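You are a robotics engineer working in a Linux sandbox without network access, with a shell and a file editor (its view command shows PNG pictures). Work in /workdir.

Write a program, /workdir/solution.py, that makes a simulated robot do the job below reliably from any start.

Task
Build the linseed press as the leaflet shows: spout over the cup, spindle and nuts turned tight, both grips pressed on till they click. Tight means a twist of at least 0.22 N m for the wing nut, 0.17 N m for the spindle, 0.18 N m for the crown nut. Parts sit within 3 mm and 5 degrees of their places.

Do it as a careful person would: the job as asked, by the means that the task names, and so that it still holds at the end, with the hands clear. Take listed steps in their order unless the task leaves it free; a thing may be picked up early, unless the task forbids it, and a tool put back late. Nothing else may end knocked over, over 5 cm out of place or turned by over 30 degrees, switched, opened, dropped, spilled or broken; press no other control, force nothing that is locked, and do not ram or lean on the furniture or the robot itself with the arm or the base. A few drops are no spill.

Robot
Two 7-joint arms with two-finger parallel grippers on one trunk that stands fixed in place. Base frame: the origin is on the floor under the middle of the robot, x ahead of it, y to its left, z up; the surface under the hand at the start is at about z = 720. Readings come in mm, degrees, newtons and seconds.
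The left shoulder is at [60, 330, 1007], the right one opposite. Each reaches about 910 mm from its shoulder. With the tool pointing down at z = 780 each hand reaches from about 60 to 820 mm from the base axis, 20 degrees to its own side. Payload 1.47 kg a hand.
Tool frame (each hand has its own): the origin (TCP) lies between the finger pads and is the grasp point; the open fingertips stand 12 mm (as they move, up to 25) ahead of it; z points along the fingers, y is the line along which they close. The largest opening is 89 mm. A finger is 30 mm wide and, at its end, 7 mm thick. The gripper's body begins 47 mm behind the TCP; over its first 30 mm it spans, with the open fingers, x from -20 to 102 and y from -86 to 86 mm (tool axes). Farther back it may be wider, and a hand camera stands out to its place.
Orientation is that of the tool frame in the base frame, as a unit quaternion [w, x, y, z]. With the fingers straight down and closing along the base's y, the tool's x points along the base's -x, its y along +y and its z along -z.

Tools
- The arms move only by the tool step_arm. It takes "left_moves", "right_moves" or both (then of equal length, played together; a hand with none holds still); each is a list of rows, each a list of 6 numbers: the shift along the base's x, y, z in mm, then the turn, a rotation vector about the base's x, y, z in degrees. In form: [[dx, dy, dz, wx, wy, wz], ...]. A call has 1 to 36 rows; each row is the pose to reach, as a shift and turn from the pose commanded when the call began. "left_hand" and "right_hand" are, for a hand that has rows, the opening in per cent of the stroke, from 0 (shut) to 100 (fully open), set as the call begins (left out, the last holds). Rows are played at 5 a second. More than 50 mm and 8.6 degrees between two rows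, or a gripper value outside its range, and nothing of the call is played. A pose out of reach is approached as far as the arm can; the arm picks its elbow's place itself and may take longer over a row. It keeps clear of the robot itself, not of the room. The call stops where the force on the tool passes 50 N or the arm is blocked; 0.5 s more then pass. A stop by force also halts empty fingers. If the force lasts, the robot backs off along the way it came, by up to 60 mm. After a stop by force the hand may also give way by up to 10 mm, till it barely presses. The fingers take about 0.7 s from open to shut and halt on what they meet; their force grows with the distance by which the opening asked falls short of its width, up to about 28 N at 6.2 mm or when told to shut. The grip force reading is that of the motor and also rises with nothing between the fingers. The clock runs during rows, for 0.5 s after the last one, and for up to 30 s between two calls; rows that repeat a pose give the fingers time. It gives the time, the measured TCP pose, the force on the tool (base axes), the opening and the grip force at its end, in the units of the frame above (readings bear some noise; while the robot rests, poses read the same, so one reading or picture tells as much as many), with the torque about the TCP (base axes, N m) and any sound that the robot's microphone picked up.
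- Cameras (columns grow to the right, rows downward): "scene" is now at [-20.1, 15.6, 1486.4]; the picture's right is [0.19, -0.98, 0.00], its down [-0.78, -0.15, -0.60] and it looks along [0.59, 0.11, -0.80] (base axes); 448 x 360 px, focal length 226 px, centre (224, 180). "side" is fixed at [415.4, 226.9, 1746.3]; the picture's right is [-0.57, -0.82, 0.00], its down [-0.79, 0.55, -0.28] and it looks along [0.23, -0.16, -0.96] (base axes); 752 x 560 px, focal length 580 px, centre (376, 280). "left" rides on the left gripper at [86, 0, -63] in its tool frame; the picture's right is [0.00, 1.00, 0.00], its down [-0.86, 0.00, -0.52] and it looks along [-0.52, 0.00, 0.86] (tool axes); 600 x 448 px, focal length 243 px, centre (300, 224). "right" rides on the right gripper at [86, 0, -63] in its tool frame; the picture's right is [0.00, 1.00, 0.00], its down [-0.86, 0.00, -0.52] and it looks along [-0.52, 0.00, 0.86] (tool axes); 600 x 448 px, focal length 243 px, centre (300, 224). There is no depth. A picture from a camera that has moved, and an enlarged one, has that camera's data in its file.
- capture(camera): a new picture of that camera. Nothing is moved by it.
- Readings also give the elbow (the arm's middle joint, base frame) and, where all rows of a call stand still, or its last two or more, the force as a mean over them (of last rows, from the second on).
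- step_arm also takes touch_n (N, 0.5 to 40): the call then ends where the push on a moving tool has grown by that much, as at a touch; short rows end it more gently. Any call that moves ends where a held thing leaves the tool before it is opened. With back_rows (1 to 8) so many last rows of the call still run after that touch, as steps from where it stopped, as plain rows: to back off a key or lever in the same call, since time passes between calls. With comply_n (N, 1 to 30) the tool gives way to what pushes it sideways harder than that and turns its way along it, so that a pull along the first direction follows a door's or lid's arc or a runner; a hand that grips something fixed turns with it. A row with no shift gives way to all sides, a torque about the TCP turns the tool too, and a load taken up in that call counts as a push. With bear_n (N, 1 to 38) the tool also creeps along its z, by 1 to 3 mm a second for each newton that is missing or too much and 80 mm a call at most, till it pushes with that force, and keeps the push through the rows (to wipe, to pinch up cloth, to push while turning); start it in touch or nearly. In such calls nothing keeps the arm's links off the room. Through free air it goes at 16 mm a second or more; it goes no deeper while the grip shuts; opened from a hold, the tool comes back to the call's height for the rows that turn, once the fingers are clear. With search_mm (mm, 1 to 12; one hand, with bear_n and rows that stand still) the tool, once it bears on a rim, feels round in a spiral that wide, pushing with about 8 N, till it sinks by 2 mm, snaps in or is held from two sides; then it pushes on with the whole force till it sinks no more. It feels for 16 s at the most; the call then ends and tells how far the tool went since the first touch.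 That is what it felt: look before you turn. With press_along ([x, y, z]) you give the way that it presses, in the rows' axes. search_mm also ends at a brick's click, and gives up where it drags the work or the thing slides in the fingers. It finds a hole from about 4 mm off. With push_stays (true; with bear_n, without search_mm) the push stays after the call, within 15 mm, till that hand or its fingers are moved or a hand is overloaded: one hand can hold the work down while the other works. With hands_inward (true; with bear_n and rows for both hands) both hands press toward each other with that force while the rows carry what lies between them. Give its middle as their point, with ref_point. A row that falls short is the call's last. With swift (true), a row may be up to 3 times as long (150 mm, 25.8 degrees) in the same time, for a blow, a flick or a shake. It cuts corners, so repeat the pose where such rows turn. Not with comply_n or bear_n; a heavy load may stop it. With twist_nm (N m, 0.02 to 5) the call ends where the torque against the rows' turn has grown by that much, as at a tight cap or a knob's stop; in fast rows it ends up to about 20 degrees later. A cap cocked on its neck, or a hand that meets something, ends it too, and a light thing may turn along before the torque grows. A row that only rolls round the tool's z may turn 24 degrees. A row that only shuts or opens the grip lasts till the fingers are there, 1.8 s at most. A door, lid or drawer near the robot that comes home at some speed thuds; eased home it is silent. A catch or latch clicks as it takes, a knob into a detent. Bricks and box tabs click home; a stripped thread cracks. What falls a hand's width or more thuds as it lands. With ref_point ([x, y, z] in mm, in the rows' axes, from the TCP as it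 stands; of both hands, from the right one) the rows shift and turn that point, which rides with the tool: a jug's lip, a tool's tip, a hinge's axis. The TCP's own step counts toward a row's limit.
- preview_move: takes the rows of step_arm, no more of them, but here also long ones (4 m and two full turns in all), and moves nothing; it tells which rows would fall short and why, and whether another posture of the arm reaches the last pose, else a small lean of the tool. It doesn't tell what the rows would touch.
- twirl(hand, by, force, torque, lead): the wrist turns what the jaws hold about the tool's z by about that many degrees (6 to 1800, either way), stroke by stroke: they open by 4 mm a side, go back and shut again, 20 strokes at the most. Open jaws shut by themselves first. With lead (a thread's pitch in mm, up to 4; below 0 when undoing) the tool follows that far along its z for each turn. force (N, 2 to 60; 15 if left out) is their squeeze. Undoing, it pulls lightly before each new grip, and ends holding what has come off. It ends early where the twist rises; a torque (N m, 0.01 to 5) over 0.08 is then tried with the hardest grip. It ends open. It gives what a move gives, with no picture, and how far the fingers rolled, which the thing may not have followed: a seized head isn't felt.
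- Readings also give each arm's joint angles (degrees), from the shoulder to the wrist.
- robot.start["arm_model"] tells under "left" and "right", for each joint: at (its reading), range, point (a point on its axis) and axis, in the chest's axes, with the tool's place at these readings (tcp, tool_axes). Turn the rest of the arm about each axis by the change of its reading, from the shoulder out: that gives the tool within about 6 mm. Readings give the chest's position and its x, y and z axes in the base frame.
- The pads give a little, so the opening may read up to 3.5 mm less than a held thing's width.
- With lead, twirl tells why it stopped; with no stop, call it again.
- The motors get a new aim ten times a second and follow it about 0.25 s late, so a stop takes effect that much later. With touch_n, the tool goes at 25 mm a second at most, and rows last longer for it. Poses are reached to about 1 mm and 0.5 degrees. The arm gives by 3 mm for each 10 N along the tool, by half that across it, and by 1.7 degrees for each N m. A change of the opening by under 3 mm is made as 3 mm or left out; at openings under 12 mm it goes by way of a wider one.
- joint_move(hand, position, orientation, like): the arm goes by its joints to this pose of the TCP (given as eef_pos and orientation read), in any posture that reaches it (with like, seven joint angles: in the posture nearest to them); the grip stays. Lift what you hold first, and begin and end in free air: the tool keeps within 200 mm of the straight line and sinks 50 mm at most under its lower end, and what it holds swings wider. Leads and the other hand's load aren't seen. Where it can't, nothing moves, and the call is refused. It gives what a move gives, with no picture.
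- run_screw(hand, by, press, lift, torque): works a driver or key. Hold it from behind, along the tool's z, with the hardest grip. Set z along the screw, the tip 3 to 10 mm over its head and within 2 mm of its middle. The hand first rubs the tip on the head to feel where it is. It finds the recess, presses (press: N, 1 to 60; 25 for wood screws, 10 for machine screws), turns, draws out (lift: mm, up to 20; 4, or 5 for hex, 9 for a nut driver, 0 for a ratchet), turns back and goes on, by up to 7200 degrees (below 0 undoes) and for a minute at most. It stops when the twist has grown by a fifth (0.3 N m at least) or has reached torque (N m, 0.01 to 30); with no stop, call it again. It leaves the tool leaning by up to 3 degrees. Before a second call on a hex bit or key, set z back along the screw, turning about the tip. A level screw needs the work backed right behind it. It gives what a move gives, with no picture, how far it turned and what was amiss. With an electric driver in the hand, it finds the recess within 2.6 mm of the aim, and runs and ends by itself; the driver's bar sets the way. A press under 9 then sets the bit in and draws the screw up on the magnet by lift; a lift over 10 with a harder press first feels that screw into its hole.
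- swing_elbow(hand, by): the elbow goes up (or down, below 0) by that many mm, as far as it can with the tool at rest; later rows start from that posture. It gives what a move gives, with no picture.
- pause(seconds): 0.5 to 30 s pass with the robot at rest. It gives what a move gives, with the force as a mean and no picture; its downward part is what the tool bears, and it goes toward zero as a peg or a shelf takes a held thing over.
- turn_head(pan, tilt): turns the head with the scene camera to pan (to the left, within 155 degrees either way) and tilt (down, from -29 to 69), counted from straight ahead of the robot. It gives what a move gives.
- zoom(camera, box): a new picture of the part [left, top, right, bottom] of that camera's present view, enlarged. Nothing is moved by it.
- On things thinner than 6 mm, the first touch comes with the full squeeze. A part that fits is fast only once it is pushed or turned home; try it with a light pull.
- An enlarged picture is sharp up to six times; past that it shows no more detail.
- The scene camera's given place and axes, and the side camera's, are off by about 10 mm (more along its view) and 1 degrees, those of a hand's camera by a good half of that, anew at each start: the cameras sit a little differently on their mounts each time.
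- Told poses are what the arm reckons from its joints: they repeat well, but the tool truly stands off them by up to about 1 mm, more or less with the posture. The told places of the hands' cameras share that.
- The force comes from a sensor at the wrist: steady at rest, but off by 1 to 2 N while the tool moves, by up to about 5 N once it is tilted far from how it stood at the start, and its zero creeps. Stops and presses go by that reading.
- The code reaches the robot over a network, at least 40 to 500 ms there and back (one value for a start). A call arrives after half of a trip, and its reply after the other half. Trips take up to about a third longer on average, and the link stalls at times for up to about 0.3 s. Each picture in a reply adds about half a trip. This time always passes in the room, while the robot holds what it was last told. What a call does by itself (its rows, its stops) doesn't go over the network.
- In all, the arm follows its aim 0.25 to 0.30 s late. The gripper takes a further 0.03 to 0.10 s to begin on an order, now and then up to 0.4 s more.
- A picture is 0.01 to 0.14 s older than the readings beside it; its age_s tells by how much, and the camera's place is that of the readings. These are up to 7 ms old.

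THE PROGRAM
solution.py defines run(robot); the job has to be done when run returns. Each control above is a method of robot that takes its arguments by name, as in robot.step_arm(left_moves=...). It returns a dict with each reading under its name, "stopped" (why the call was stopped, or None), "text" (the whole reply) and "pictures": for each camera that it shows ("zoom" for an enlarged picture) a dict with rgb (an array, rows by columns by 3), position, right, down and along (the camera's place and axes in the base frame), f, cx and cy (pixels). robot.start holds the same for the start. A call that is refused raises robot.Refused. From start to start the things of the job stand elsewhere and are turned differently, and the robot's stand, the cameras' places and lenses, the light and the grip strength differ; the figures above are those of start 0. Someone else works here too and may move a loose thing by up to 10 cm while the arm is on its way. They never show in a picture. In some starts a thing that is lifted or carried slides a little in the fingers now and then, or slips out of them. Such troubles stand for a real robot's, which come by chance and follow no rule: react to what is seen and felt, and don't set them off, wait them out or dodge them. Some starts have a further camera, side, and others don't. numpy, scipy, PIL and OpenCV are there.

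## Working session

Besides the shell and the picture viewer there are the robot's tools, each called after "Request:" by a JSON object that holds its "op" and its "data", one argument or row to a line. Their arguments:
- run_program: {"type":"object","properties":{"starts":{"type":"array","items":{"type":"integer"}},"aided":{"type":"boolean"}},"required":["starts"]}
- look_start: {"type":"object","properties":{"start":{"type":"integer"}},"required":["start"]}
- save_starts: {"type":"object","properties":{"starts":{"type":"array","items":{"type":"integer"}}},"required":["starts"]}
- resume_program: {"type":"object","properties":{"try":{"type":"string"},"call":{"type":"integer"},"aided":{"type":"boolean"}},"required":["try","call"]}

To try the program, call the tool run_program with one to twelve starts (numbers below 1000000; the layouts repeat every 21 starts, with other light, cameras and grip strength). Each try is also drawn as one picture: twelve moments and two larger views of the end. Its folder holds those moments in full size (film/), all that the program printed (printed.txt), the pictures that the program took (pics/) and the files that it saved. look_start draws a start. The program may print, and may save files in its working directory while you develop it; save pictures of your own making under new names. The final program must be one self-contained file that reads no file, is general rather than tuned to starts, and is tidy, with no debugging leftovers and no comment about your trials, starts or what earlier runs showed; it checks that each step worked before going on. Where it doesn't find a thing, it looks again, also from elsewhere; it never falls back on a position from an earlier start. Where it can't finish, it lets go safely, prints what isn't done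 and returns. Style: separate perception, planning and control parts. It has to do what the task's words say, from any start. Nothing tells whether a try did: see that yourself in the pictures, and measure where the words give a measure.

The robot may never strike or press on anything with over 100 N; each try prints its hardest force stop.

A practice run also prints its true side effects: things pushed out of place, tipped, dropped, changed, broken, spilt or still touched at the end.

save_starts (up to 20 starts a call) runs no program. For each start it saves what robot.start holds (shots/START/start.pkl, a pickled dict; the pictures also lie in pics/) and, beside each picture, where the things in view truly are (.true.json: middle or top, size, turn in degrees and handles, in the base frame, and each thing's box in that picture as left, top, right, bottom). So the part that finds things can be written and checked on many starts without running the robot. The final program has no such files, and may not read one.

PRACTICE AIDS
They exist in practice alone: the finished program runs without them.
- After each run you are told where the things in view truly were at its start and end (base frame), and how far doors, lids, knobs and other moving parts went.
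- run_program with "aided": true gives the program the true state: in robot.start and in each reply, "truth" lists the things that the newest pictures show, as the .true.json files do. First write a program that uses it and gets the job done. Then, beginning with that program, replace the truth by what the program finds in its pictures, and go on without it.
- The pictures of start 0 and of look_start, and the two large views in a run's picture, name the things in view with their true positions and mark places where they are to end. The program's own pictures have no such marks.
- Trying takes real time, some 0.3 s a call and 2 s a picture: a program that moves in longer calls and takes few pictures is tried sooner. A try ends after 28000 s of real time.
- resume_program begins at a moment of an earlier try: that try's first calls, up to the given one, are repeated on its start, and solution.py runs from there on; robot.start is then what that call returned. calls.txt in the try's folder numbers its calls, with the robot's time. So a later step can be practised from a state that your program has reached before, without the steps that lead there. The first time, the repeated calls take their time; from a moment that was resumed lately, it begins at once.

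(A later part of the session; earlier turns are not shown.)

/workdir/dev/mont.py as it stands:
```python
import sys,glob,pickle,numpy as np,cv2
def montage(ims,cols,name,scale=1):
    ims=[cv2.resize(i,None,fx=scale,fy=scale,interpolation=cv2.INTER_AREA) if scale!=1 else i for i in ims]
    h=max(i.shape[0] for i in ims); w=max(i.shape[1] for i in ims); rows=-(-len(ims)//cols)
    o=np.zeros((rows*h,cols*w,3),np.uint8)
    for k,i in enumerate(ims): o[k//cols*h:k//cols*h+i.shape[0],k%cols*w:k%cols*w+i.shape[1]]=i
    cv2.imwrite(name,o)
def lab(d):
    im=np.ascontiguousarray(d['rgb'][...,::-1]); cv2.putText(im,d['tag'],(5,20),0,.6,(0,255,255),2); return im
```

Request:
{"op": "run_program", "data": {
  "starts": [12,13,14,15,16,17,18,19],
  "aided": true
}}

```text
start 12: the program ran to its end; ended at 51 s after 46 calls; force stops 0; side effects: none; picture: runs/028_start12/film.png
truly, at the start (base frame, mm): press base middle [704.0, -153.0, 811.0], turned -175.0 degrees; catch cup middle [462.0, 69.0, 736.0], turned -151.0 degrees; drip pan middle [722.0, 60.0, 729.0], turned -143.0 degrees; drain plate middle [360.0, 151.0, 726.0], turned -49.0 degrees; cage ring middle [365.0, -86.0, 731.0], turned 73.0 degrees; cage ring middle [756.0, 249.0, 731.0], turned 57.0 degrees; cage ring middle [479.0, -97.0, 731.0], turned -88.0 degrees; linseed puck middle [527.0, -1.0, 732.0], turned 80.0 degrees; press piston middle [371.0, -280.0, 738.0], turned -65.0 degrees; crosshead middle [653.0, -404.0, 732.0], turned -90.0 degrees; pillar middle [720.0, -336.0, 794.0], turned -91.0 degrees; thick washer middle [449.0, -436.0, 723.0], turned -84.0 degrees; pillar middle [719.0, -456.0, 794.0], turned -91.0 degrees; thick washer middle [479.0, -173.0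, 723.0], turned -165.0 degrees; turning bar middle [570.0, -398.0, 734.0], turned 88.0 degrees; wing nut middle [507.0, -311.0, 730.0], turned -166.0 degrees
truly, at the end (base frame, mm): press base middle [704.0, -153.0, 811.0], turned -175.0 degrees; catch cup middle [462.0, 69.0, 736.0], turned -151.0 degrees; drip pan middle [722.0, 60.0, 729.0], turned -143.0 degrees; drain plate middle [360.0, 151.0, 726.0], turned -49.0 degrees; cage ring middle [365.0, -86.0, 731.0], turned 73.0 degrees; cage ring middle [756.0, 249.0, 731.0], turned 57.0 degrees; cage ring middle [479.0, -97.0, 731.0], turned -88.0 degrees; linseed puck middle [527.0, -1.0, 732.0], turned 80.0 degrees; press piston middle [371.0, -280.0, 738.0], turned -65.0 degrees; crosshead middle [653.0, -404.0, 732.0], turned -90.0 degrees; pillar middle [720.0, -336.0, 794.0], turned -91.0 degrees; thick washer middle [449.0, -436.0, 723.0], turned -84.0 degrees; pillar middle [719.0, -456.0, 794.0], turned -91.0 degrees; thick washer middle [479.0, -173.0, 723.0], turned -165.0 degrees; turning bar middle [570.0, -398.0, 734.0], turned 88.0 degrees; wing nut middle [507.0, -311.0, 730.0], turned -166.0 degrees
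done 0 calls 46 cpu 15 wall 82 []

start 13: the program ran to its end; ended at 35 s after 46 calls; force stops 0; side effects: none; picture: runs/028_start13/film.png
truly, at the start (base frame, mm): press base middle [587.0, -55.0, 811.0], turned -90.0 degrees; catch cup middle [526.0, 297.0, 736.0], turned -5.0 degrees; drip pan middle [756.0, 49.0, 729.0], turned -11.0 degrees; drain plate middle [750.0, 329.0, 726.0], turned -3.0 degrees; cage ring middle [457.0, 58.0, 731.0], turned 84.0 degrees; cage ring middle [577.0, 126.0, 731.0], turned -138.0 degrees; cage ring middle [661.0, 261.0, 731.0], turned 160.0 degrees; linseed puck middle [766.0, 234.0, 732.0], turned -5.0 degrees; press piston middle [427.0, -31.0, 738.0], turned -119.0 degrees; crosshead middle [623.0, -253.0, 732.0], turned -75.0 degrees; pillar middle [727.0, -210.0, 794.0], turned -90.0 degrees; thick washer middle [454.0, -276.0, 723.0], turned 80.0 degrees; pillar middle [727.0, -330.0, 794.0], turned -90.0 degrees; thick washer middle [373.0, -381.0, 723.0], turned 140.0 degrees; turning bar middle [838.0, -135.0, 734.0], turned 177.0 degrees; wing nut middle [718.0, -148.0, 730.0], turned -107.0 degrees
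truly, at the end (base frame, mm): press base middle [587.0, -55.0, 811.0], turned -90.0 degrees; catch cup middle [526.0, 297.0, 736.0], turned -5.0 degrees; drip pan middle [756.0, 49.0, 729.0], turned -11.0 degrees; drain plate middle [750.0, 329.0, 726.0], turned -3.0 degrees; cage ring middle [457.0, 58.0, 731.0], turned 84.0 degrees; cage ring middle [577.0, 126.0, 731.0], turned -138.0 degrees; cage ring middle [661.0, 261.0, 731.0], turned 160.0 degrees; linseed puck middle [766.0, 234.0, 732.0], turned -5.0 degrees; press piston middle [427.0, -31.0, 738.0], turned -119.0 degrees; crosshead middle [623.0, -253.0, 732.0], turned -75.0 degrees; pillar middle [727.0, -210.0, 794.0], turned -90.0 degrees; thick washer middle [454.0, -276.0, 723.0], turned 80.0 degrees; pillar middle [727.0, -330.0, 794.0], turned -90.0 degrees; thick washer middle [373.0, -381.0, 723.0], turned 140.0 degrees; turning bar middle [838.0, -135.0, 734.0], turned 177.0 degrees; wing nut middle [718.0, -148.0, 730.0], turned -107.0 degrees
done 0 calls 46 cpu 16 wall 72 []

start 14: the program ran to its end; ended at 32 s after 46 calls; force stops 0; side effects: none; picture: runs/028_start14/film.png
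truly, at the start (base frame, mm): press base middle [599.0, -55.0, 811.0], turned -89.0 degrees; catch cup middle [806.0, 120.0, 736.0], turned -16.0 degrees; drip pan middle [770.0, -35.0, 729.0], turned -105.0 degrees; drain plate middle [518.0, 267.0, 726.0], turned 107.0 degrees; cage ring middle [609.0, 366.0, 731.0], turned -45.0 degrees; cage ring middle [591.0, 164.0, 731.0], turned -95.0 degrees; cage ring middle [745.0, 221.0, 731.0], turned -131.0 degrees; linseed puck middle [619.0, 284.0, 732.0], turned -90.0 degrees; press piston middle [835.0, -247.0, 738.0], turned -22.0 degrees; crosshead middle [333.0, -235.0, 732.0], turned -89.0 degrees; pillar middle [702.0, -240.0, 794.0], turned -99.0 degrees; thick washer middle [415.0, -119.0, 723.0], turned 179.0 degrees; pillar middle [684.0, -359.0, 794.0], turned -99.0 degrees; thick washer middle [429.0, -311.0, 723.0], turned 15.0 degrees; turning bar middle [602.0, -260.0, 734.0], turned -100.0 degrees; wing nut middle [726.0, -130.0, 730.0], turned -111.0 degrees
truly, at the end (base frame, mm): press base middle [599.0, -55.0, 811.0], turned -89.0 degrees; catch cup middle [806.0, 120.0, 736.0], turned -16.0 degrees; drip pan middle [770.0, -35.0, 729.0], turned -105.0 degrees; drain plate middle [518.0, 267.0, 726.0], turned 107.0 degrees; cage ring middle [609.0, 366.0, 731.0], turned -45.0 degrees; cage ring middle [591.0, 164.0, 731.0], turned -95.0 degrees; cage ring middle [745.0, 221.0, 731.0], turned -131.0 degrees; linseed puck middle [619.0, 284.0, 732.0], turned -90.0 degrees; press piston middle [835.0, -247.0, 738.0], turned -22.0 degrees; crosshead middle [333.0, -235.0, 732.0], turned -89.0 degrees; pillar middle [702.0, -240.0, 794.0], turned -99.0 degrees; thick washer middle [415.0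, -119.0, 723.0], turned 179.0 degrees; pillar middle [684.0, -359.0, 794.0], turned -99.0 degrees; thick washer middle [429.0, -311.0, 723.0], turned 15.0 degrees; turning bar middle [602.0, -260.0, 734.0], turned -100.0 degrees; wing nut middle [726.0, -130.0, 730.0], turned -111.0 degrees
done 0 calls 46 cpu 15 wall 60 []

start 15: the program ran to its end; ended at 33 s after 46 calls; force stops 0; side effects: none; picture: runs/028_start15/film.png
truly, at the start (base frame, mm): press base middle [584.0, -45.0, 811.0], turned -89.0 degrees; catch cup middle [578.0, 149.0, 736.0], turned -10.0 degrees; drip pan middle [731.0, 155.0, 729.0], turned -36.0 degrees; drain plate middle [387.0, 102.0, 726.0], turned -16.0 degrees; cage ring middle [433.0, -3.0, 731.0], turned 8.0 degrees; cage ring middle [584.0, 253.0, 731.0], turned 47.0 degrees; cage ring middle [726.0, 311.0, 731.0], turned 75.0 degrees; linseed puck middle [772.0, -78.0, 732.0], turned 151.0 degrees; press piston middle [358.0, -298.0, 738.0], turned -173.0 degrees; crosshead middle [366.0, -145.0, 732.0], turned -112.0 degrees; pillar middle [710.0, -215.0, 794.0], turned -80.0 degrees; thick washer middle [638.0, -331.0, 723.0], turned -102.0 degrees; pillar middle [730.0, -334.0, 794.0], turned -80.0 degrees; thick washer middle [469.0, -117.0, 723.0], turned -173.0 degrees; turning bar middle [565.0, -253.0, 734.0], turned 7.0 degrees; wing nut middle [804.0, -194.0, 730.0], turned 82.0 degrees
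truly, at the end (base frame, mm): press base middle [584.0, -45.0, 811.0], turned -89.0 degrees; catch cup middle [578.0, 149.0, 736.0], turned -10.0 degrees; drip pan middle [731.0, 155.0, 729.0], turned -36.0 degrees; drain plate middle [387.0, 102.0, 726.0], turned -16.0 degrees; cage ring middle [433.0, -3.0, 731.0], turned 8.0 degrees; cage ring middle [584.0, 253.0, 731.0], turned 47.0 degrees; cage ring middle [726.0, 311.0, 731.0], turned 75.0 degrees; linseed puck middle [772.0, -78.0, 732.0], turned 151.0 degrees; press piston middle [358.0, -298.0, 738.0], turned -173.0 degrees; crosshead middle [366.0, -145.0, 732.0], turned -112.0 degrees; pillar middle [710.0, -215.0, 794.0], turned -80.0 degrees; thick washer middle [638.0, -331.0, 723.0], turned -102.0 degrees; pillar middle [730.0, -334.0, 794.0], turned -80.0 degrees; thick washer middle [469.0, -117.0, 723.0], turned -173.0 degrees; turning bar middle [565.0, -253.0, 734.0], turned 7.0 degrees; wing nut middle [804.0, -194.0, 730.0], turned 82.0 degrees
done 0 calls 46 cpu 16 wall 73 []

start 16: the program ran to its end; ended at 36 s after 46 calls; force stops 0; side effects: none; picture: runs/028_start16/film.png
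truly, at the start (base frame, mm): press base middle [537.0, -5.0, 811.0], turned -90.0 degrees; catch cup middle [404.0, 127.0, 736.0], turned 137.0 degrees; drip pan middle [722.0, 116.0, 729.0], turned -173.0 degrees; drain plate middle [413.0, 371.0, 726.0], turned 165.0 degrees; cage ring middle [513.0, 255.0, 731.0], turned 179.0 degrees; cage ring middle [612.0, 236.0, 731.0], turned -82.0 degrees; cage ring middle [643.0, 362.0, 731.0], turned 112.0 degrees; linseed puck middle [344.0, -41.0, 732.0], turned -99.0 degrees; press piston middle [516.0, -260.0, 738.0], turned 44.0 degrees; crosshead middle [397.0, -157.0, 732.0], turned 165.0 degrees; pillar middle [663.0, -154.0, 794.0], turned -102.0 degrees; thick washer middle [417.0, -71.0, 723.0], turned -46.0 degrees; pillar middle [637.0, -271.0, 794.0], turned -102.0 degrees; thick washer middle [297.0, -304.0, 723.0], turned 5.0 degrees; turning bar middle [743.0, -93.0, 734.0], turned 100.0 degrees; wing nut middle [764.0, -249.0, 730.0], turned 140.0 degrees
truly, at the end (base frame, mm): press base middle [537.0, -5.0, 811.0], turned -90.0 degrees; catch cup middle [404.0, 127.0, 736.0], turned 137.0 degrees; drip pan middle [722.0, 116.0, 729.0], turned -173.0 degrees; drain plate middle [413.0, 371.0, 726.0], turned 165.0 degrees; cage ring middle [513.0, 255.0, 731.0], turned 179.0 degrees; cage ring middle [612.0, 236.0, 731.0], turned -82.0 degrees; cage ring middle [643.0, 362.0, 731.0], turned 112.0 degrees; linseed puck middle [344.0, -41.0, 732.0], turned -99.0 degrees; press piston middle [516.0, -260.0, 738.0], turned 44.0 degrees; crosshead middle [397.0, -157.0, 732.0], turned 165.0 degrees; pillar middle [663.0, -154.0, 794.0], turned -102.0 degrees; thick washer middle [417.0, -71.0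, 723.0], turned -46.0 degrees; pillar middle [637.0, -271.0, 794.0], turned -102.0 degrees; thick washer middle [297.0, -304.0, 723.0], turned 5.0 degrees; turning bar middle [743.0, -93.0, 734.0], turned 100.0 degrees; wing nut middle [764.0, -249.0, 730.0], turned 140.0 degrees
done 0 calls 46 cpu 15 wall 72 []

start 17: the program ran to its end; ended at 29 s after 46 calls; force stops 0; side effects: none; picture: runs/028_start17/film.png
truly, at the start (base frame, mm): press base middle [600.0, -55.0, 811.0], turned 174.0 degrees; catch cup middle [738.0, 244.0, 736.0], turned -47.0 degrees; drip pan middle [735.0, 124.0, 729.0], turned -38.0 degrees; drain plate middle [342.0, 235.0, 726.0], turned 62.0 degrees; cage ring middle [595.0, 260.0, 731.0], turned -31.0 degrees; cage ring middle [771.0, -36.0, 731.0], turned -55.0 degrees; cage ring middle [734.0, 336.0, 731.0], turned 148.0 degrees; linseed puck middle [450.0, 242.0, 732.0], turned 28.0 degrees; press piston middle [430.0, -138.0, 738.0], turned 113.0 degrees; crosshead middle [616.0, -296.0, 732.0], turned -107.0 degrees; pillar middle [736.0, -202.0, 794.0], turned -99.0 degrees; thick washer middle [861.0, -130.0, 723.0], turned -24.0 degrees; pillar middle [717.0, -320.0, 794.0], turned -99.0 degrees; thick washer middle [839.0, -375.0, 723.0], turned -132.0 degrees; turning bar middle [920.0, -277.0, 734.0], turned 110.0 degrees; wing nut middle [822.0, -220.0, 730.0], turned -98.0 degrees
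truly, at the end (base frame, mm): press base middle [600.0, -55.0, 811.0], turned 174.0 degrees; catch cup middle [738.0, 244.0, 736.0], turned -47.0 degrees; drip pan middle [735.0, 124.0, 729.0], turned -38.0 degrees; drain plate middle [342.0, 235.0, 726.0], turned 62.0 degrees; cage ring middle [595.0, 260.0, 731.0], turned -31.0 degrees; cage ring middle [771.0, -36.0, 731.0], turned -55.0 degrees; cage ring middle [734.0, 336.0, 731.0], turned 148.0 degrees; linseed puck middle [450.0, 242.0, 732.0], turned 28.0 degrees; press piston middle [430.0, -138.0, 738.0], turned 113.0 degrees; crosshead middle [616.0, -296.0, 732.0], turned -107.0 degrees; pillar middle [736.0, -202.0, 794.0], turned -99.0 degrees; thick washer middle [861.0, -130.0, 723.0], turned -24.0 degrees; pillar middle [717.0, -320.0, 794.0], turned -99.0 degrees; thick washer middle [839.0, -375.0, 723.0], turned -132.0 degrees; turning bar middle [920.0, -277.0, 734.0], turned 110.0 degrees; wing nut middle [822.0, -220.0, 730.0], turned -98.0 degrees
done 0 calls 46 cpu 15 wall 70 []

start 18: the program ran to its end; ended at 34 s after 46 calls; force stops 0; side effects: none; picture: runs/028_start18/film.png
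truly, at the start (base frame, mm): press base middle [613.0, -1.0, 811.0], turned -89.0 degrees; catch cup middle [508.0, 377.0, 736.0], turned -135.0 degrees; drip pan middle [765.0, 229.0, 729.0], turned -175.0 degrees; drain plate middle [757.0, 112.0, 726.0], turned 93.0 degrees; cage ring middle [429.0, 232.0, 731.0], turned -39.0 degrees; cage ring middle [537.0, 158.0, 731.0], turned 90.0 degrees; cage ring middle [764.0, -53.0, 731.0], turned -82.0 degrees; linseed puck middle [760.0, 347.0, 732.0], turned -135.0 degrees; press piston middle [446.0, -201.0, 738.0], turned 112.0 degrees; crosshead middle [661.0, -210.0, 732.0], turned -89.0 degrees; pillar middle [725.0, -169.0, 794.0], turned -85.0 degrees; thick washer middle [427.0, 27.0, 723.0], turned 91.0 degrees; pillar middle [735.0, -289.0, 794.0], turned -85.0 degrees; thick washer middle [417.0, -52.0, 723.0], turned 152.0 degrees; turning bar middle [545.0, -280.0, 734.0], turned 57.0 degrees; wing nut middle [842.0, -137.0, 730.0], turned 31.0 degrees
truly, at the end (base frame, mm): press base middle [613.0, -1.0, 811.0], turned -89.0 degrees; catch cup middle [508.0, 377.0, 736.0], turned -135.0 degrees; drip pan middle [765.0, 229.0, 729.0], turned -175.0 degrees; drain plate middle [757.0, 112.0, 726.0], turned 93.0 degrees; cage ring middle [429.0, 232.0, 731.0], turned -39.0 degrees; cage ring middle [537.0, 158.0, 731.0], turned 90.0 degrees; cage ring middle [764.0, -53.0, 731.0], turned -82.0 degrees; linseed puck middle [760.0, 347.0, 732.0], turned -135.0 degrees; press piston middle [446.0, -201.0, 738.0], turned 112.0 degrees; crosshead middle [661.0, -210.0, 732.0], turned -89.0 degrees; pillar middle [725.0, -169.0, 794.0], turned -85.0 degrees; thick washer middle [427.0, 27.0, 723.0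], turned 91.0 degrees; pillar middle [735.0, -289.0, 794.0], turned -85.0 degrees; thick washer middle [417.0, -52.0, 723.0], turned 152.0 degrees; turning bar middle [545.0, -280.0, 734.0], turned 57.0 degrees; wing nut middle [842.0, -137.0, 730.0], turned 31.0 degrees
done 0 calls 46 cpu 16 wall 72 []

start 19: the program ran to its end; ended at 31 s after 46 calls; force stops 0; side effects: none; picture: runs/028_start19/film.png
truly, at the start (base frame, mm): press base middle [515.0, -58.0, 811.0], turned -93.0 degrees; catch cup middle [317.0, 194.0, 736.0], turned 148.0 degrees; drip pan middle [693.0, 111.0, 729.0], turned 113.0 degrees; drain plate middle [316.0, 283.0, 726.0], turned -163.0 degrees; cage ring middle [467.0, 129.0, 731.0], turned -135.0 degrees; cage ring middle [480.0, 228.0, 731.0], turned 100.0 degrees; cage ring middle [563.0, 168.0, 731.0], turned -7.0 degrees; linseed puck middle [741.0, -72.0, 732.0], turned -151.0 degrees; press piston middle [670.0, -60.0, 738.0], turned -13.0 degrees; crosshead middle [593.0, -258.0, 732.0], turned -95.0 degrees; pillar middle [715.0, -229.0, 794.0], turned -104.0 degrees; thick washer middle [368.0, -275.0, 723.0], turned -126.0 degrees; pillar middle [686.0, -346.0, 794.0], turned -104.0 degrees; thick washer middle [689.0, -138.0, 723.0], turned -15.0 degrees; turning bar middle [495.0, -247.0, 734.0], turned -70.0 degrees; wing nut middle [854.0, -180.0, 730.0], turned 101.0 degrees
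truly, at the end (base frame, mm): press base middle [515.0, -58.0, 811.0], turned -93.0 degrees; catch cup middle [317.0, 194.0, 736.0], turned 148.0 degrees; drip pan middle [693.0, 111.0, 729.0], turned 113.0 degrees; drain plate middle [316.0, 283.0, 726.0], turned -163.0 degrees; cage ring middle [467.0, 129.0, 731.0], turned -135.0 degrees; cage ring middle [480.0, 228.0, 731.0], turned 100.0 degrees; cage ring middle [563.0, 168.0, 731.0], turned -7.0 degrees; linseed puck middle [741.0, -72.0, 732.0], turned -151.0 degrees; press piston middle [670.0, -60.0, 738.0], turned -13.0 degrees; crosshead middle [593.0, -258.0, 732.0], turned -95.0 degrees; pillar middle [715.0, -229.0, 794.0], turned -104.0 degrees; thick washer middle [368.0, -275.0, 723.0], turned -126.0 degrees; pillar middle [686.0, -346.0, 794.0], turned -104.0 degrees; thick washer middle [689.0, -138.0, 723.0], turned -15.0 degrees; turning bar middle [495.0, -247.0, 734.0], turned -70.0 degrees; wing nut middle [854.0, -180.0, 730.0], turned 101.0 degrees
done 0 calls 46 cpu 16 wall 74 []
```

```bash
cd /workdir; wc -l src/*.py; cat mk; cat dev/hooks.py dev/run.py; cat dev/ed.py dev/ck.py
```

```text
   291 src/a_geometry.py
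   181 src/b_parts.py
   270 src/c_edges.py
   254 src/d_detect.py
   131 src/e_eyes.py
   193 src/f_planning.py
   201 src/g_grasps.py
   127 src/h_arms.py
   127 src/i_scene.py
    76 src/j_steps.py
   314 src/k_hands.py
   202 src/l_fitter.py
   134 src/m_job.py
  2501 total
#!/bin/bash
# usage: mk '{"until":3}'  -> dev build;  mk final -> final build
cd /workdir
if [ "$1" = final ]; then cat src/*.py > solution.py; else echo "${1:-{\}}" > dev/cfg.json; cat src/*.py dev/hooks.py dev/run.py > solution.py; fi
python3 -m py_compile solution.py && rm -rf __pycache__


# ---------------- development hooks (not part of the final program) ----------------
import pickle, time, os, json, traceback, sys
np.set_printoptions(precision=2, suppress=True, linewidth=220)
_log = open("log.txt", "w", buffering=1)
CALLS = [0]
def LOG(*a):
    print(f"[{CALLS[0]}]", *a, file=_log)
class Spy:
    def __init__(s, robot, start=None):
        s._r = robot; s.start = start or robot.start; s.Refused = robot.Refused; s.truth = None; s.side = 'left'
    def __getattr__(s, name):
        f = getattr(s._r, name)
        def g(**k):
            CALLS[0] += 1
            try: r = f(**k)
            except s.Refused as e:
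                CALLS[0] -= 1; LOG(name, 'REFUSED', e); raise
            if r.get('truth'): s.truth = r['truth']
            if 't' in r and name not in ('zoom', 'capture'):
                h = k.get('hand') or ('left' if 'left_moves' in k else 'right' if 'right_moves' in k else s.side); s.side = h
                kk = {a: b for a, b in k.items() if not a.endswith('_moves') and a not in ('orientation', 'like', 'hand')}
                rows = k.get(h + '_moves')
                extra = [l for l in r['text'].split('\n') if not re.match(r'(t:|left_|right_|chest|head pan|truth|stopped|(left|right) joints allow)', l)]
                LOG(f"{r['t']:.1f}", name, h[0], f"{len(rows)}x{np.array(rows[-1])}" if rows else '', {a: (np.round(b, 1).tolist() if not isinstance(b, (str, bool)) else b) for a, b in kk.items()} or '',
                    '->', r[h + '_eef_pos'], 'F', r[h + '_contact_force'], *(('M', r[h + '_moment']) if norm(r[h + '_moment']) > .15 else ()), 'w', r[h + '_gripper_width'], *(('gf', r[h + '_gripper_force']) if h + '_hand' in k else ()),
                    np.round(r[h + '_joint angles']).astype(int).tolist() if name == 'joint_move' or r['stopped'] else '', 'STOP ' + r['stopped'].replace('the commanded pose is now the measured one', '').replace('the force on the tool changed by as much as was asked', 'touch').replace('stopped ', '') if r['stopped'] else '', ' | '.join(extra)[:400])
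            return r
        return g
def DRAW(view, items, label='', gamma=.7):
    im = np.ascontiguousarray((255 * (view.rgb[..., ::-1] / 255.) ** gamma).astype(np.uint8))
    for shape, pose in items:
        o = Outline(view, shape, pose)
        if not len(o): continue
        for p, s in zip(o.pixels, o.agreement()):
            cv2.circle(im, tuple(np.round(p * 8).astype(int)), 7, (0, 255, 0) if s > .5 else (0, 0, 255), -1, cv2.LINE_AA, 3)
    cv2.putText(im, f"{CALLS[0]} {label}", (5, 18), 0, .55, (0, 255, 255), 2)
    os.makedirs('dbg', exist_ok=True)
    cv2.imwrite(f"dbg/{CALLS[0]:04d}_{label.split(':')[0].replace(' ', '_')}.jpg", im, [cv2.IMWRITE_JPEG_QUALITY, 88])
KIND = {k.name: k for k in KINDS}
def dump_scene(sc):
    return dict(base=sc.base.pose if sc.base else None, built=[(t.kind.name, t.pose) for t in sc.built], loose=[(t.kind.name, t.pose, t.score) for t in sc.loose], unknown=sc.unknown, lost=[(k.name, p) for k, p in sc.lost])
def load_scene(d):
    sc = Scene(); sc.base = Thing(BASE, d['base']); sc.built = [Thing(KIND[n], p) for n, p in d['built']]
    sc.loose = [Thing(KIND[n], p, s) for n, p, s in d['loose']]; sc.unknown = d['unknown']; sc.lost = [(KIND[n], p) for n, p in d.get('lost', [])]; return sc

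def _wrap_fit(name):
    f = globals()[name]
    def g(views, shape, pose, *a, **k):
        DEPTH[0] += 1
        try: fit = f(views, shape, pose, *a, **k)
        finally: DEPTH[0] -= 1
        caller = sys._getframe(1).f_code.co_name
        if not DEPTH[0] and caller not in ('sight', 'score_in', 'calibrate'):
            vs = views if isinstance(views, list) else [views]
            sh = shape.shape if isinstance(shape, Kind) else shape
            nm = next((k_.name for k_ in KINDS if k_.shape is sh), 'guide')
            if name == 'identify':
                LOG('  FIT identify', nm, 'spot', pose, *((f'{fit.score:.2f} n={fit.points}', 'mid', apply(fit.pose, sh.middle), 'lean %.0f' % lean(fit.pose)) if fit else ('NONE',)))
                for i, v in enumerate(vs): DRAW(v, [(sh, fit.pose)] if fit else [], f'identify{i} {nm}: {fit and round(fit.score, 2)}')
                return fit
            p0 = pose @ a[0] if name == 'sight_in_hand' else (pose[0] if isinstance(pose, list) else pose)
            d = apply(fit.pose, sh.middle) - apply(p0, sh.middle); w = rotation_vector(fit.pose @ inverse(p0))
            LOG('  FIT', caller, nm, f'{fit.score:.2f} n={fit.points}', 'at', fit.pose[:3, 3].round(1), 'd', d.round(1), 'w', w.round(1), *(('yaw %.1f' % yaw(fit.pose),) if name == 'refine_in_all' else ()))
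            if name != 'refine_in_all': DRAW(vs[0], [(sh, fit.pose)], f'{caller} {nm}: {fit.score:.2f}')
        return fit
    globals()[name] = g
DEPTH = [0]
for _n in ('refine', 'locate', 'sight_in_hand', 'follow', 'identify', 'refine_in_all'): _wrap_fit(_n)
_plan = plan_transfer
def plan_transfer(kind, *a, **k):
    t = time.process_time(); p = _plan(kind, *a, **k)
    LOG('PLAN', kind.name, f'{time.process_time()-t:.1f}s', p and (p.side, round(float(p.cost), 1), 'lean', round(180 - lean(p.source @ p.grasp.pose)), round(180 - lean(p.target @ p.grasp.pose)), 'tcp', p.grasp.pose[:3, 3].round().tolist(), 'w', p.grasp.width, 'from', p.source[:3, 3].round().tolist(), 'to', p.target[:3, 3].round().tolist(), round(lean(p.target)), float(p.pick_opening), float(p.release_opening)))
    return p
def _log_result(cls, name, fmt):
    f = getattr(cls, name)
    def g(self, *a, **k):
        r = f(self, *a, **k); LOG('  ' + name.upper(), fmt(self, r, *a)); return r
    setattr(cls, name, g)
_log_result(Fitter, 'lower', lambda s, r, step, seat: f'{r:.1f} (short {step.short})')
_log_result(Fitter, 'tighten', lambda s, r, t: f'{r:.2f}')
_log_result(Scene, 'hints', lambda s, r, *a: [p.round().tolist() for p in r[:5]])
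_log_result(Scene, 'take_stock', lambda s, r, *a: {k.name: n for k, n in s.missing().items()})
_log_result(Eye, 'calibrate', lambda s, r: f'{r:.2f}')
_T = Trouble.__init__
TROUBLES = []
def _ti(self, *a):
    LOG('TROUBLE', *a); 'found no way' in str(a[0]) or TROUBLES.append(f'{CALLS[0]}:' + ' '.join(str(a[0]).replace('the ', '').split()[:4])); _T(self, *a)
Trouble.__init__ = _ti
_do = Job.do
class Enough(BaseException): pass
def checkpoint(job):
    h = job.hands; l = h.load
    pickle.dump(dict(scene=dump_scene(job.scene), mounts={s: a_.eye.mount for s, a_ in h.arms.items()}, aims={s: a_.aim for s, a_ in h.arms.items()}, start=ORIG[0], calls=CALLS[0], done=job.done, arm=h.arm.side,
                     load=l and (l.thing.kind.name, l.thing.pose, l.in_hand, l.grasp.pose, l.grasp.width, l.target, l.opening, l.tries)), open(f'ck_{CALLS[0]}.pkl', 'wb'))
def _do2(self, step, *a, **k):
    JOB[0] = self; checkpoint(self)
    LOG('=========== STEP', self.done, step.kind.name, 'cpu %.0f' % time.process_time(), 'wall %.0f' % (time.time() - T0))
    if self.done >= CFG.get('until', 99): raise Enough()
    return _do(self, step, *a, **k)
Job.do = _do2
_back = Hands.back_off
def _back2(self):
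    if JOB[0]: checkpoint(JOB[0])
    if len(TROUBLES) > CFG.get('troubles', 12): raise Enough()
    return _back(self)
Hands.back_off = _back2
CFG = json.load(open('/workdir/dev/cfg.json')); ORIG = [None]; JOB = [None]; T0 = time.time()
def run(robot):
    ck = pickle.load(open('/workdir/runs/' + CFG['resume'], 'rb')) if CFG.get('resume') else None
    ORIG[0] = ck['start'] if ck else dict(robot.start)
    spy = Spy(robot, ORIG[0]); job = JOB[0] = Job(spy); h = job.hands
    try:
        if ck:
            CALLS[0] = ck['calls']; job.scene.__dict__.update(load_scene(ck['scene']).__dict__)
            job.done = ck.get('done', len(job.scene.built)); h.arm = h.arms[ck.get('arm', 'right')]
            for s, a in h.arms.items(): a.eye.mount = ck['mounts'][s]
            CALLS[0] += 1; h.link.readings = robot.pause(seconds=0.5)
            for s, a in h.arms.items(): a.aim = ck['aims'][s] if 'aims' in ck else a.pose
            if ck.get('load'):
                n, p, ih, gp, gw, tg, op, tr = ck['load']
                h.load = Load(h.arm, Thing(KIND[n], p), Transfer(0, h.arm.side, Grasp(gp, gw), p, 0, tg, op), ih); h.load.tries = tr
            if CFG.get('back'): h.back_off()
        if CFG.get('script'): exec(open('/workdir/dev/' + CFG['script']).read(), dict(globals(), job=job, hands=h, scene=job.scene, robot=spy))
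        else: job.run()
    except Enough: pass
    except Exception:
        LOG(traceback.format_exc()); print(traceback.format_exc()[-150:])
    checkpoint(job)
    print('done', job.done, 'calls', CALLS[0], 'cpu %.0f' % time.process_time(), 'wall %.0f' % (time.time() - T0), TROUBLES)
import os
os.chdir('/workdir')
def sub(f, a, b, n=1):
    import glob
    f = glob.glob(f'src/{f}*.py')[0] if '/' not in f else f
    s = open(f).read(); assert s.count(a) >= 1, (f, a); assert n != 1 or s.count(a) == 1, ('many', f, a)
    open(f, 'w').write(s.replace(a, b))
def between(f, a, b, new):
    import glob
    f = glob.glob(f'src/{f}*.py')[0] if '/' not in f else f
    s = open(f).read(); i = s.index(a); j = s.index(b, i + 1) if b else len(s)
    open(f, 'w').write(s[:i] + new + s[j:])
import sys, os, pickle, types
os.chdir('/tmp')
import glob
src = ''.join(open(f).read() for f in sorted(glob.glob('/workdir/src/*.py')))
exec(compile(src + open('/workdir/dev/hooks.py').read(), 'all', 'exec'))
def ck(run, n):
    d = pickle.load(open(f'/workdir/runs/{run}/ck_{n}.pkl', 'rb'))
    return load_scene(d['scene']), {s: Chain(d['start'], s) for s in ('left', 'right')}, d
sys.path.insert(0,'/workdir/dev')
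from mont import montage
def tmap(sc, centre=None, half=200, scale=2, marks=()):
    h = sc.terrain().fine - TABLE
    im = cv2.applyColorMap((255*np.sqrt(np.clip(h/330,0,1))).astype(np.uint8), cv2.COLORMAP_TURBO)
    u = np.repeat(np.repeat(sc.unknown > TABLE, 4, 0), 4, 1); im[u] = im[u] * 0.6 + 90
    for p in marks:
        i, j = Terrain.cells(np.array(p), FINE); cv2.circle(im, (int(j), int(i)), 14, (255,255,255), 1)
    if centre is not None:
        i, j = Terrain.cells(np.array(centre), FINE); n = int(half/FINE); im = cv2.copyMakeBorder(im, n, n, n, n, cv2.BORDER_CONSTANT)[i:i+2*n, j:j+2*n]
    return cv2.resize(np.ascontiguousarray(im[::-1, ::-1]), None, fx=scale, fy=scale, interpolation=cv2.INTER_NEAREST if scale >= 1 else cv2.INTER_AREA)
```

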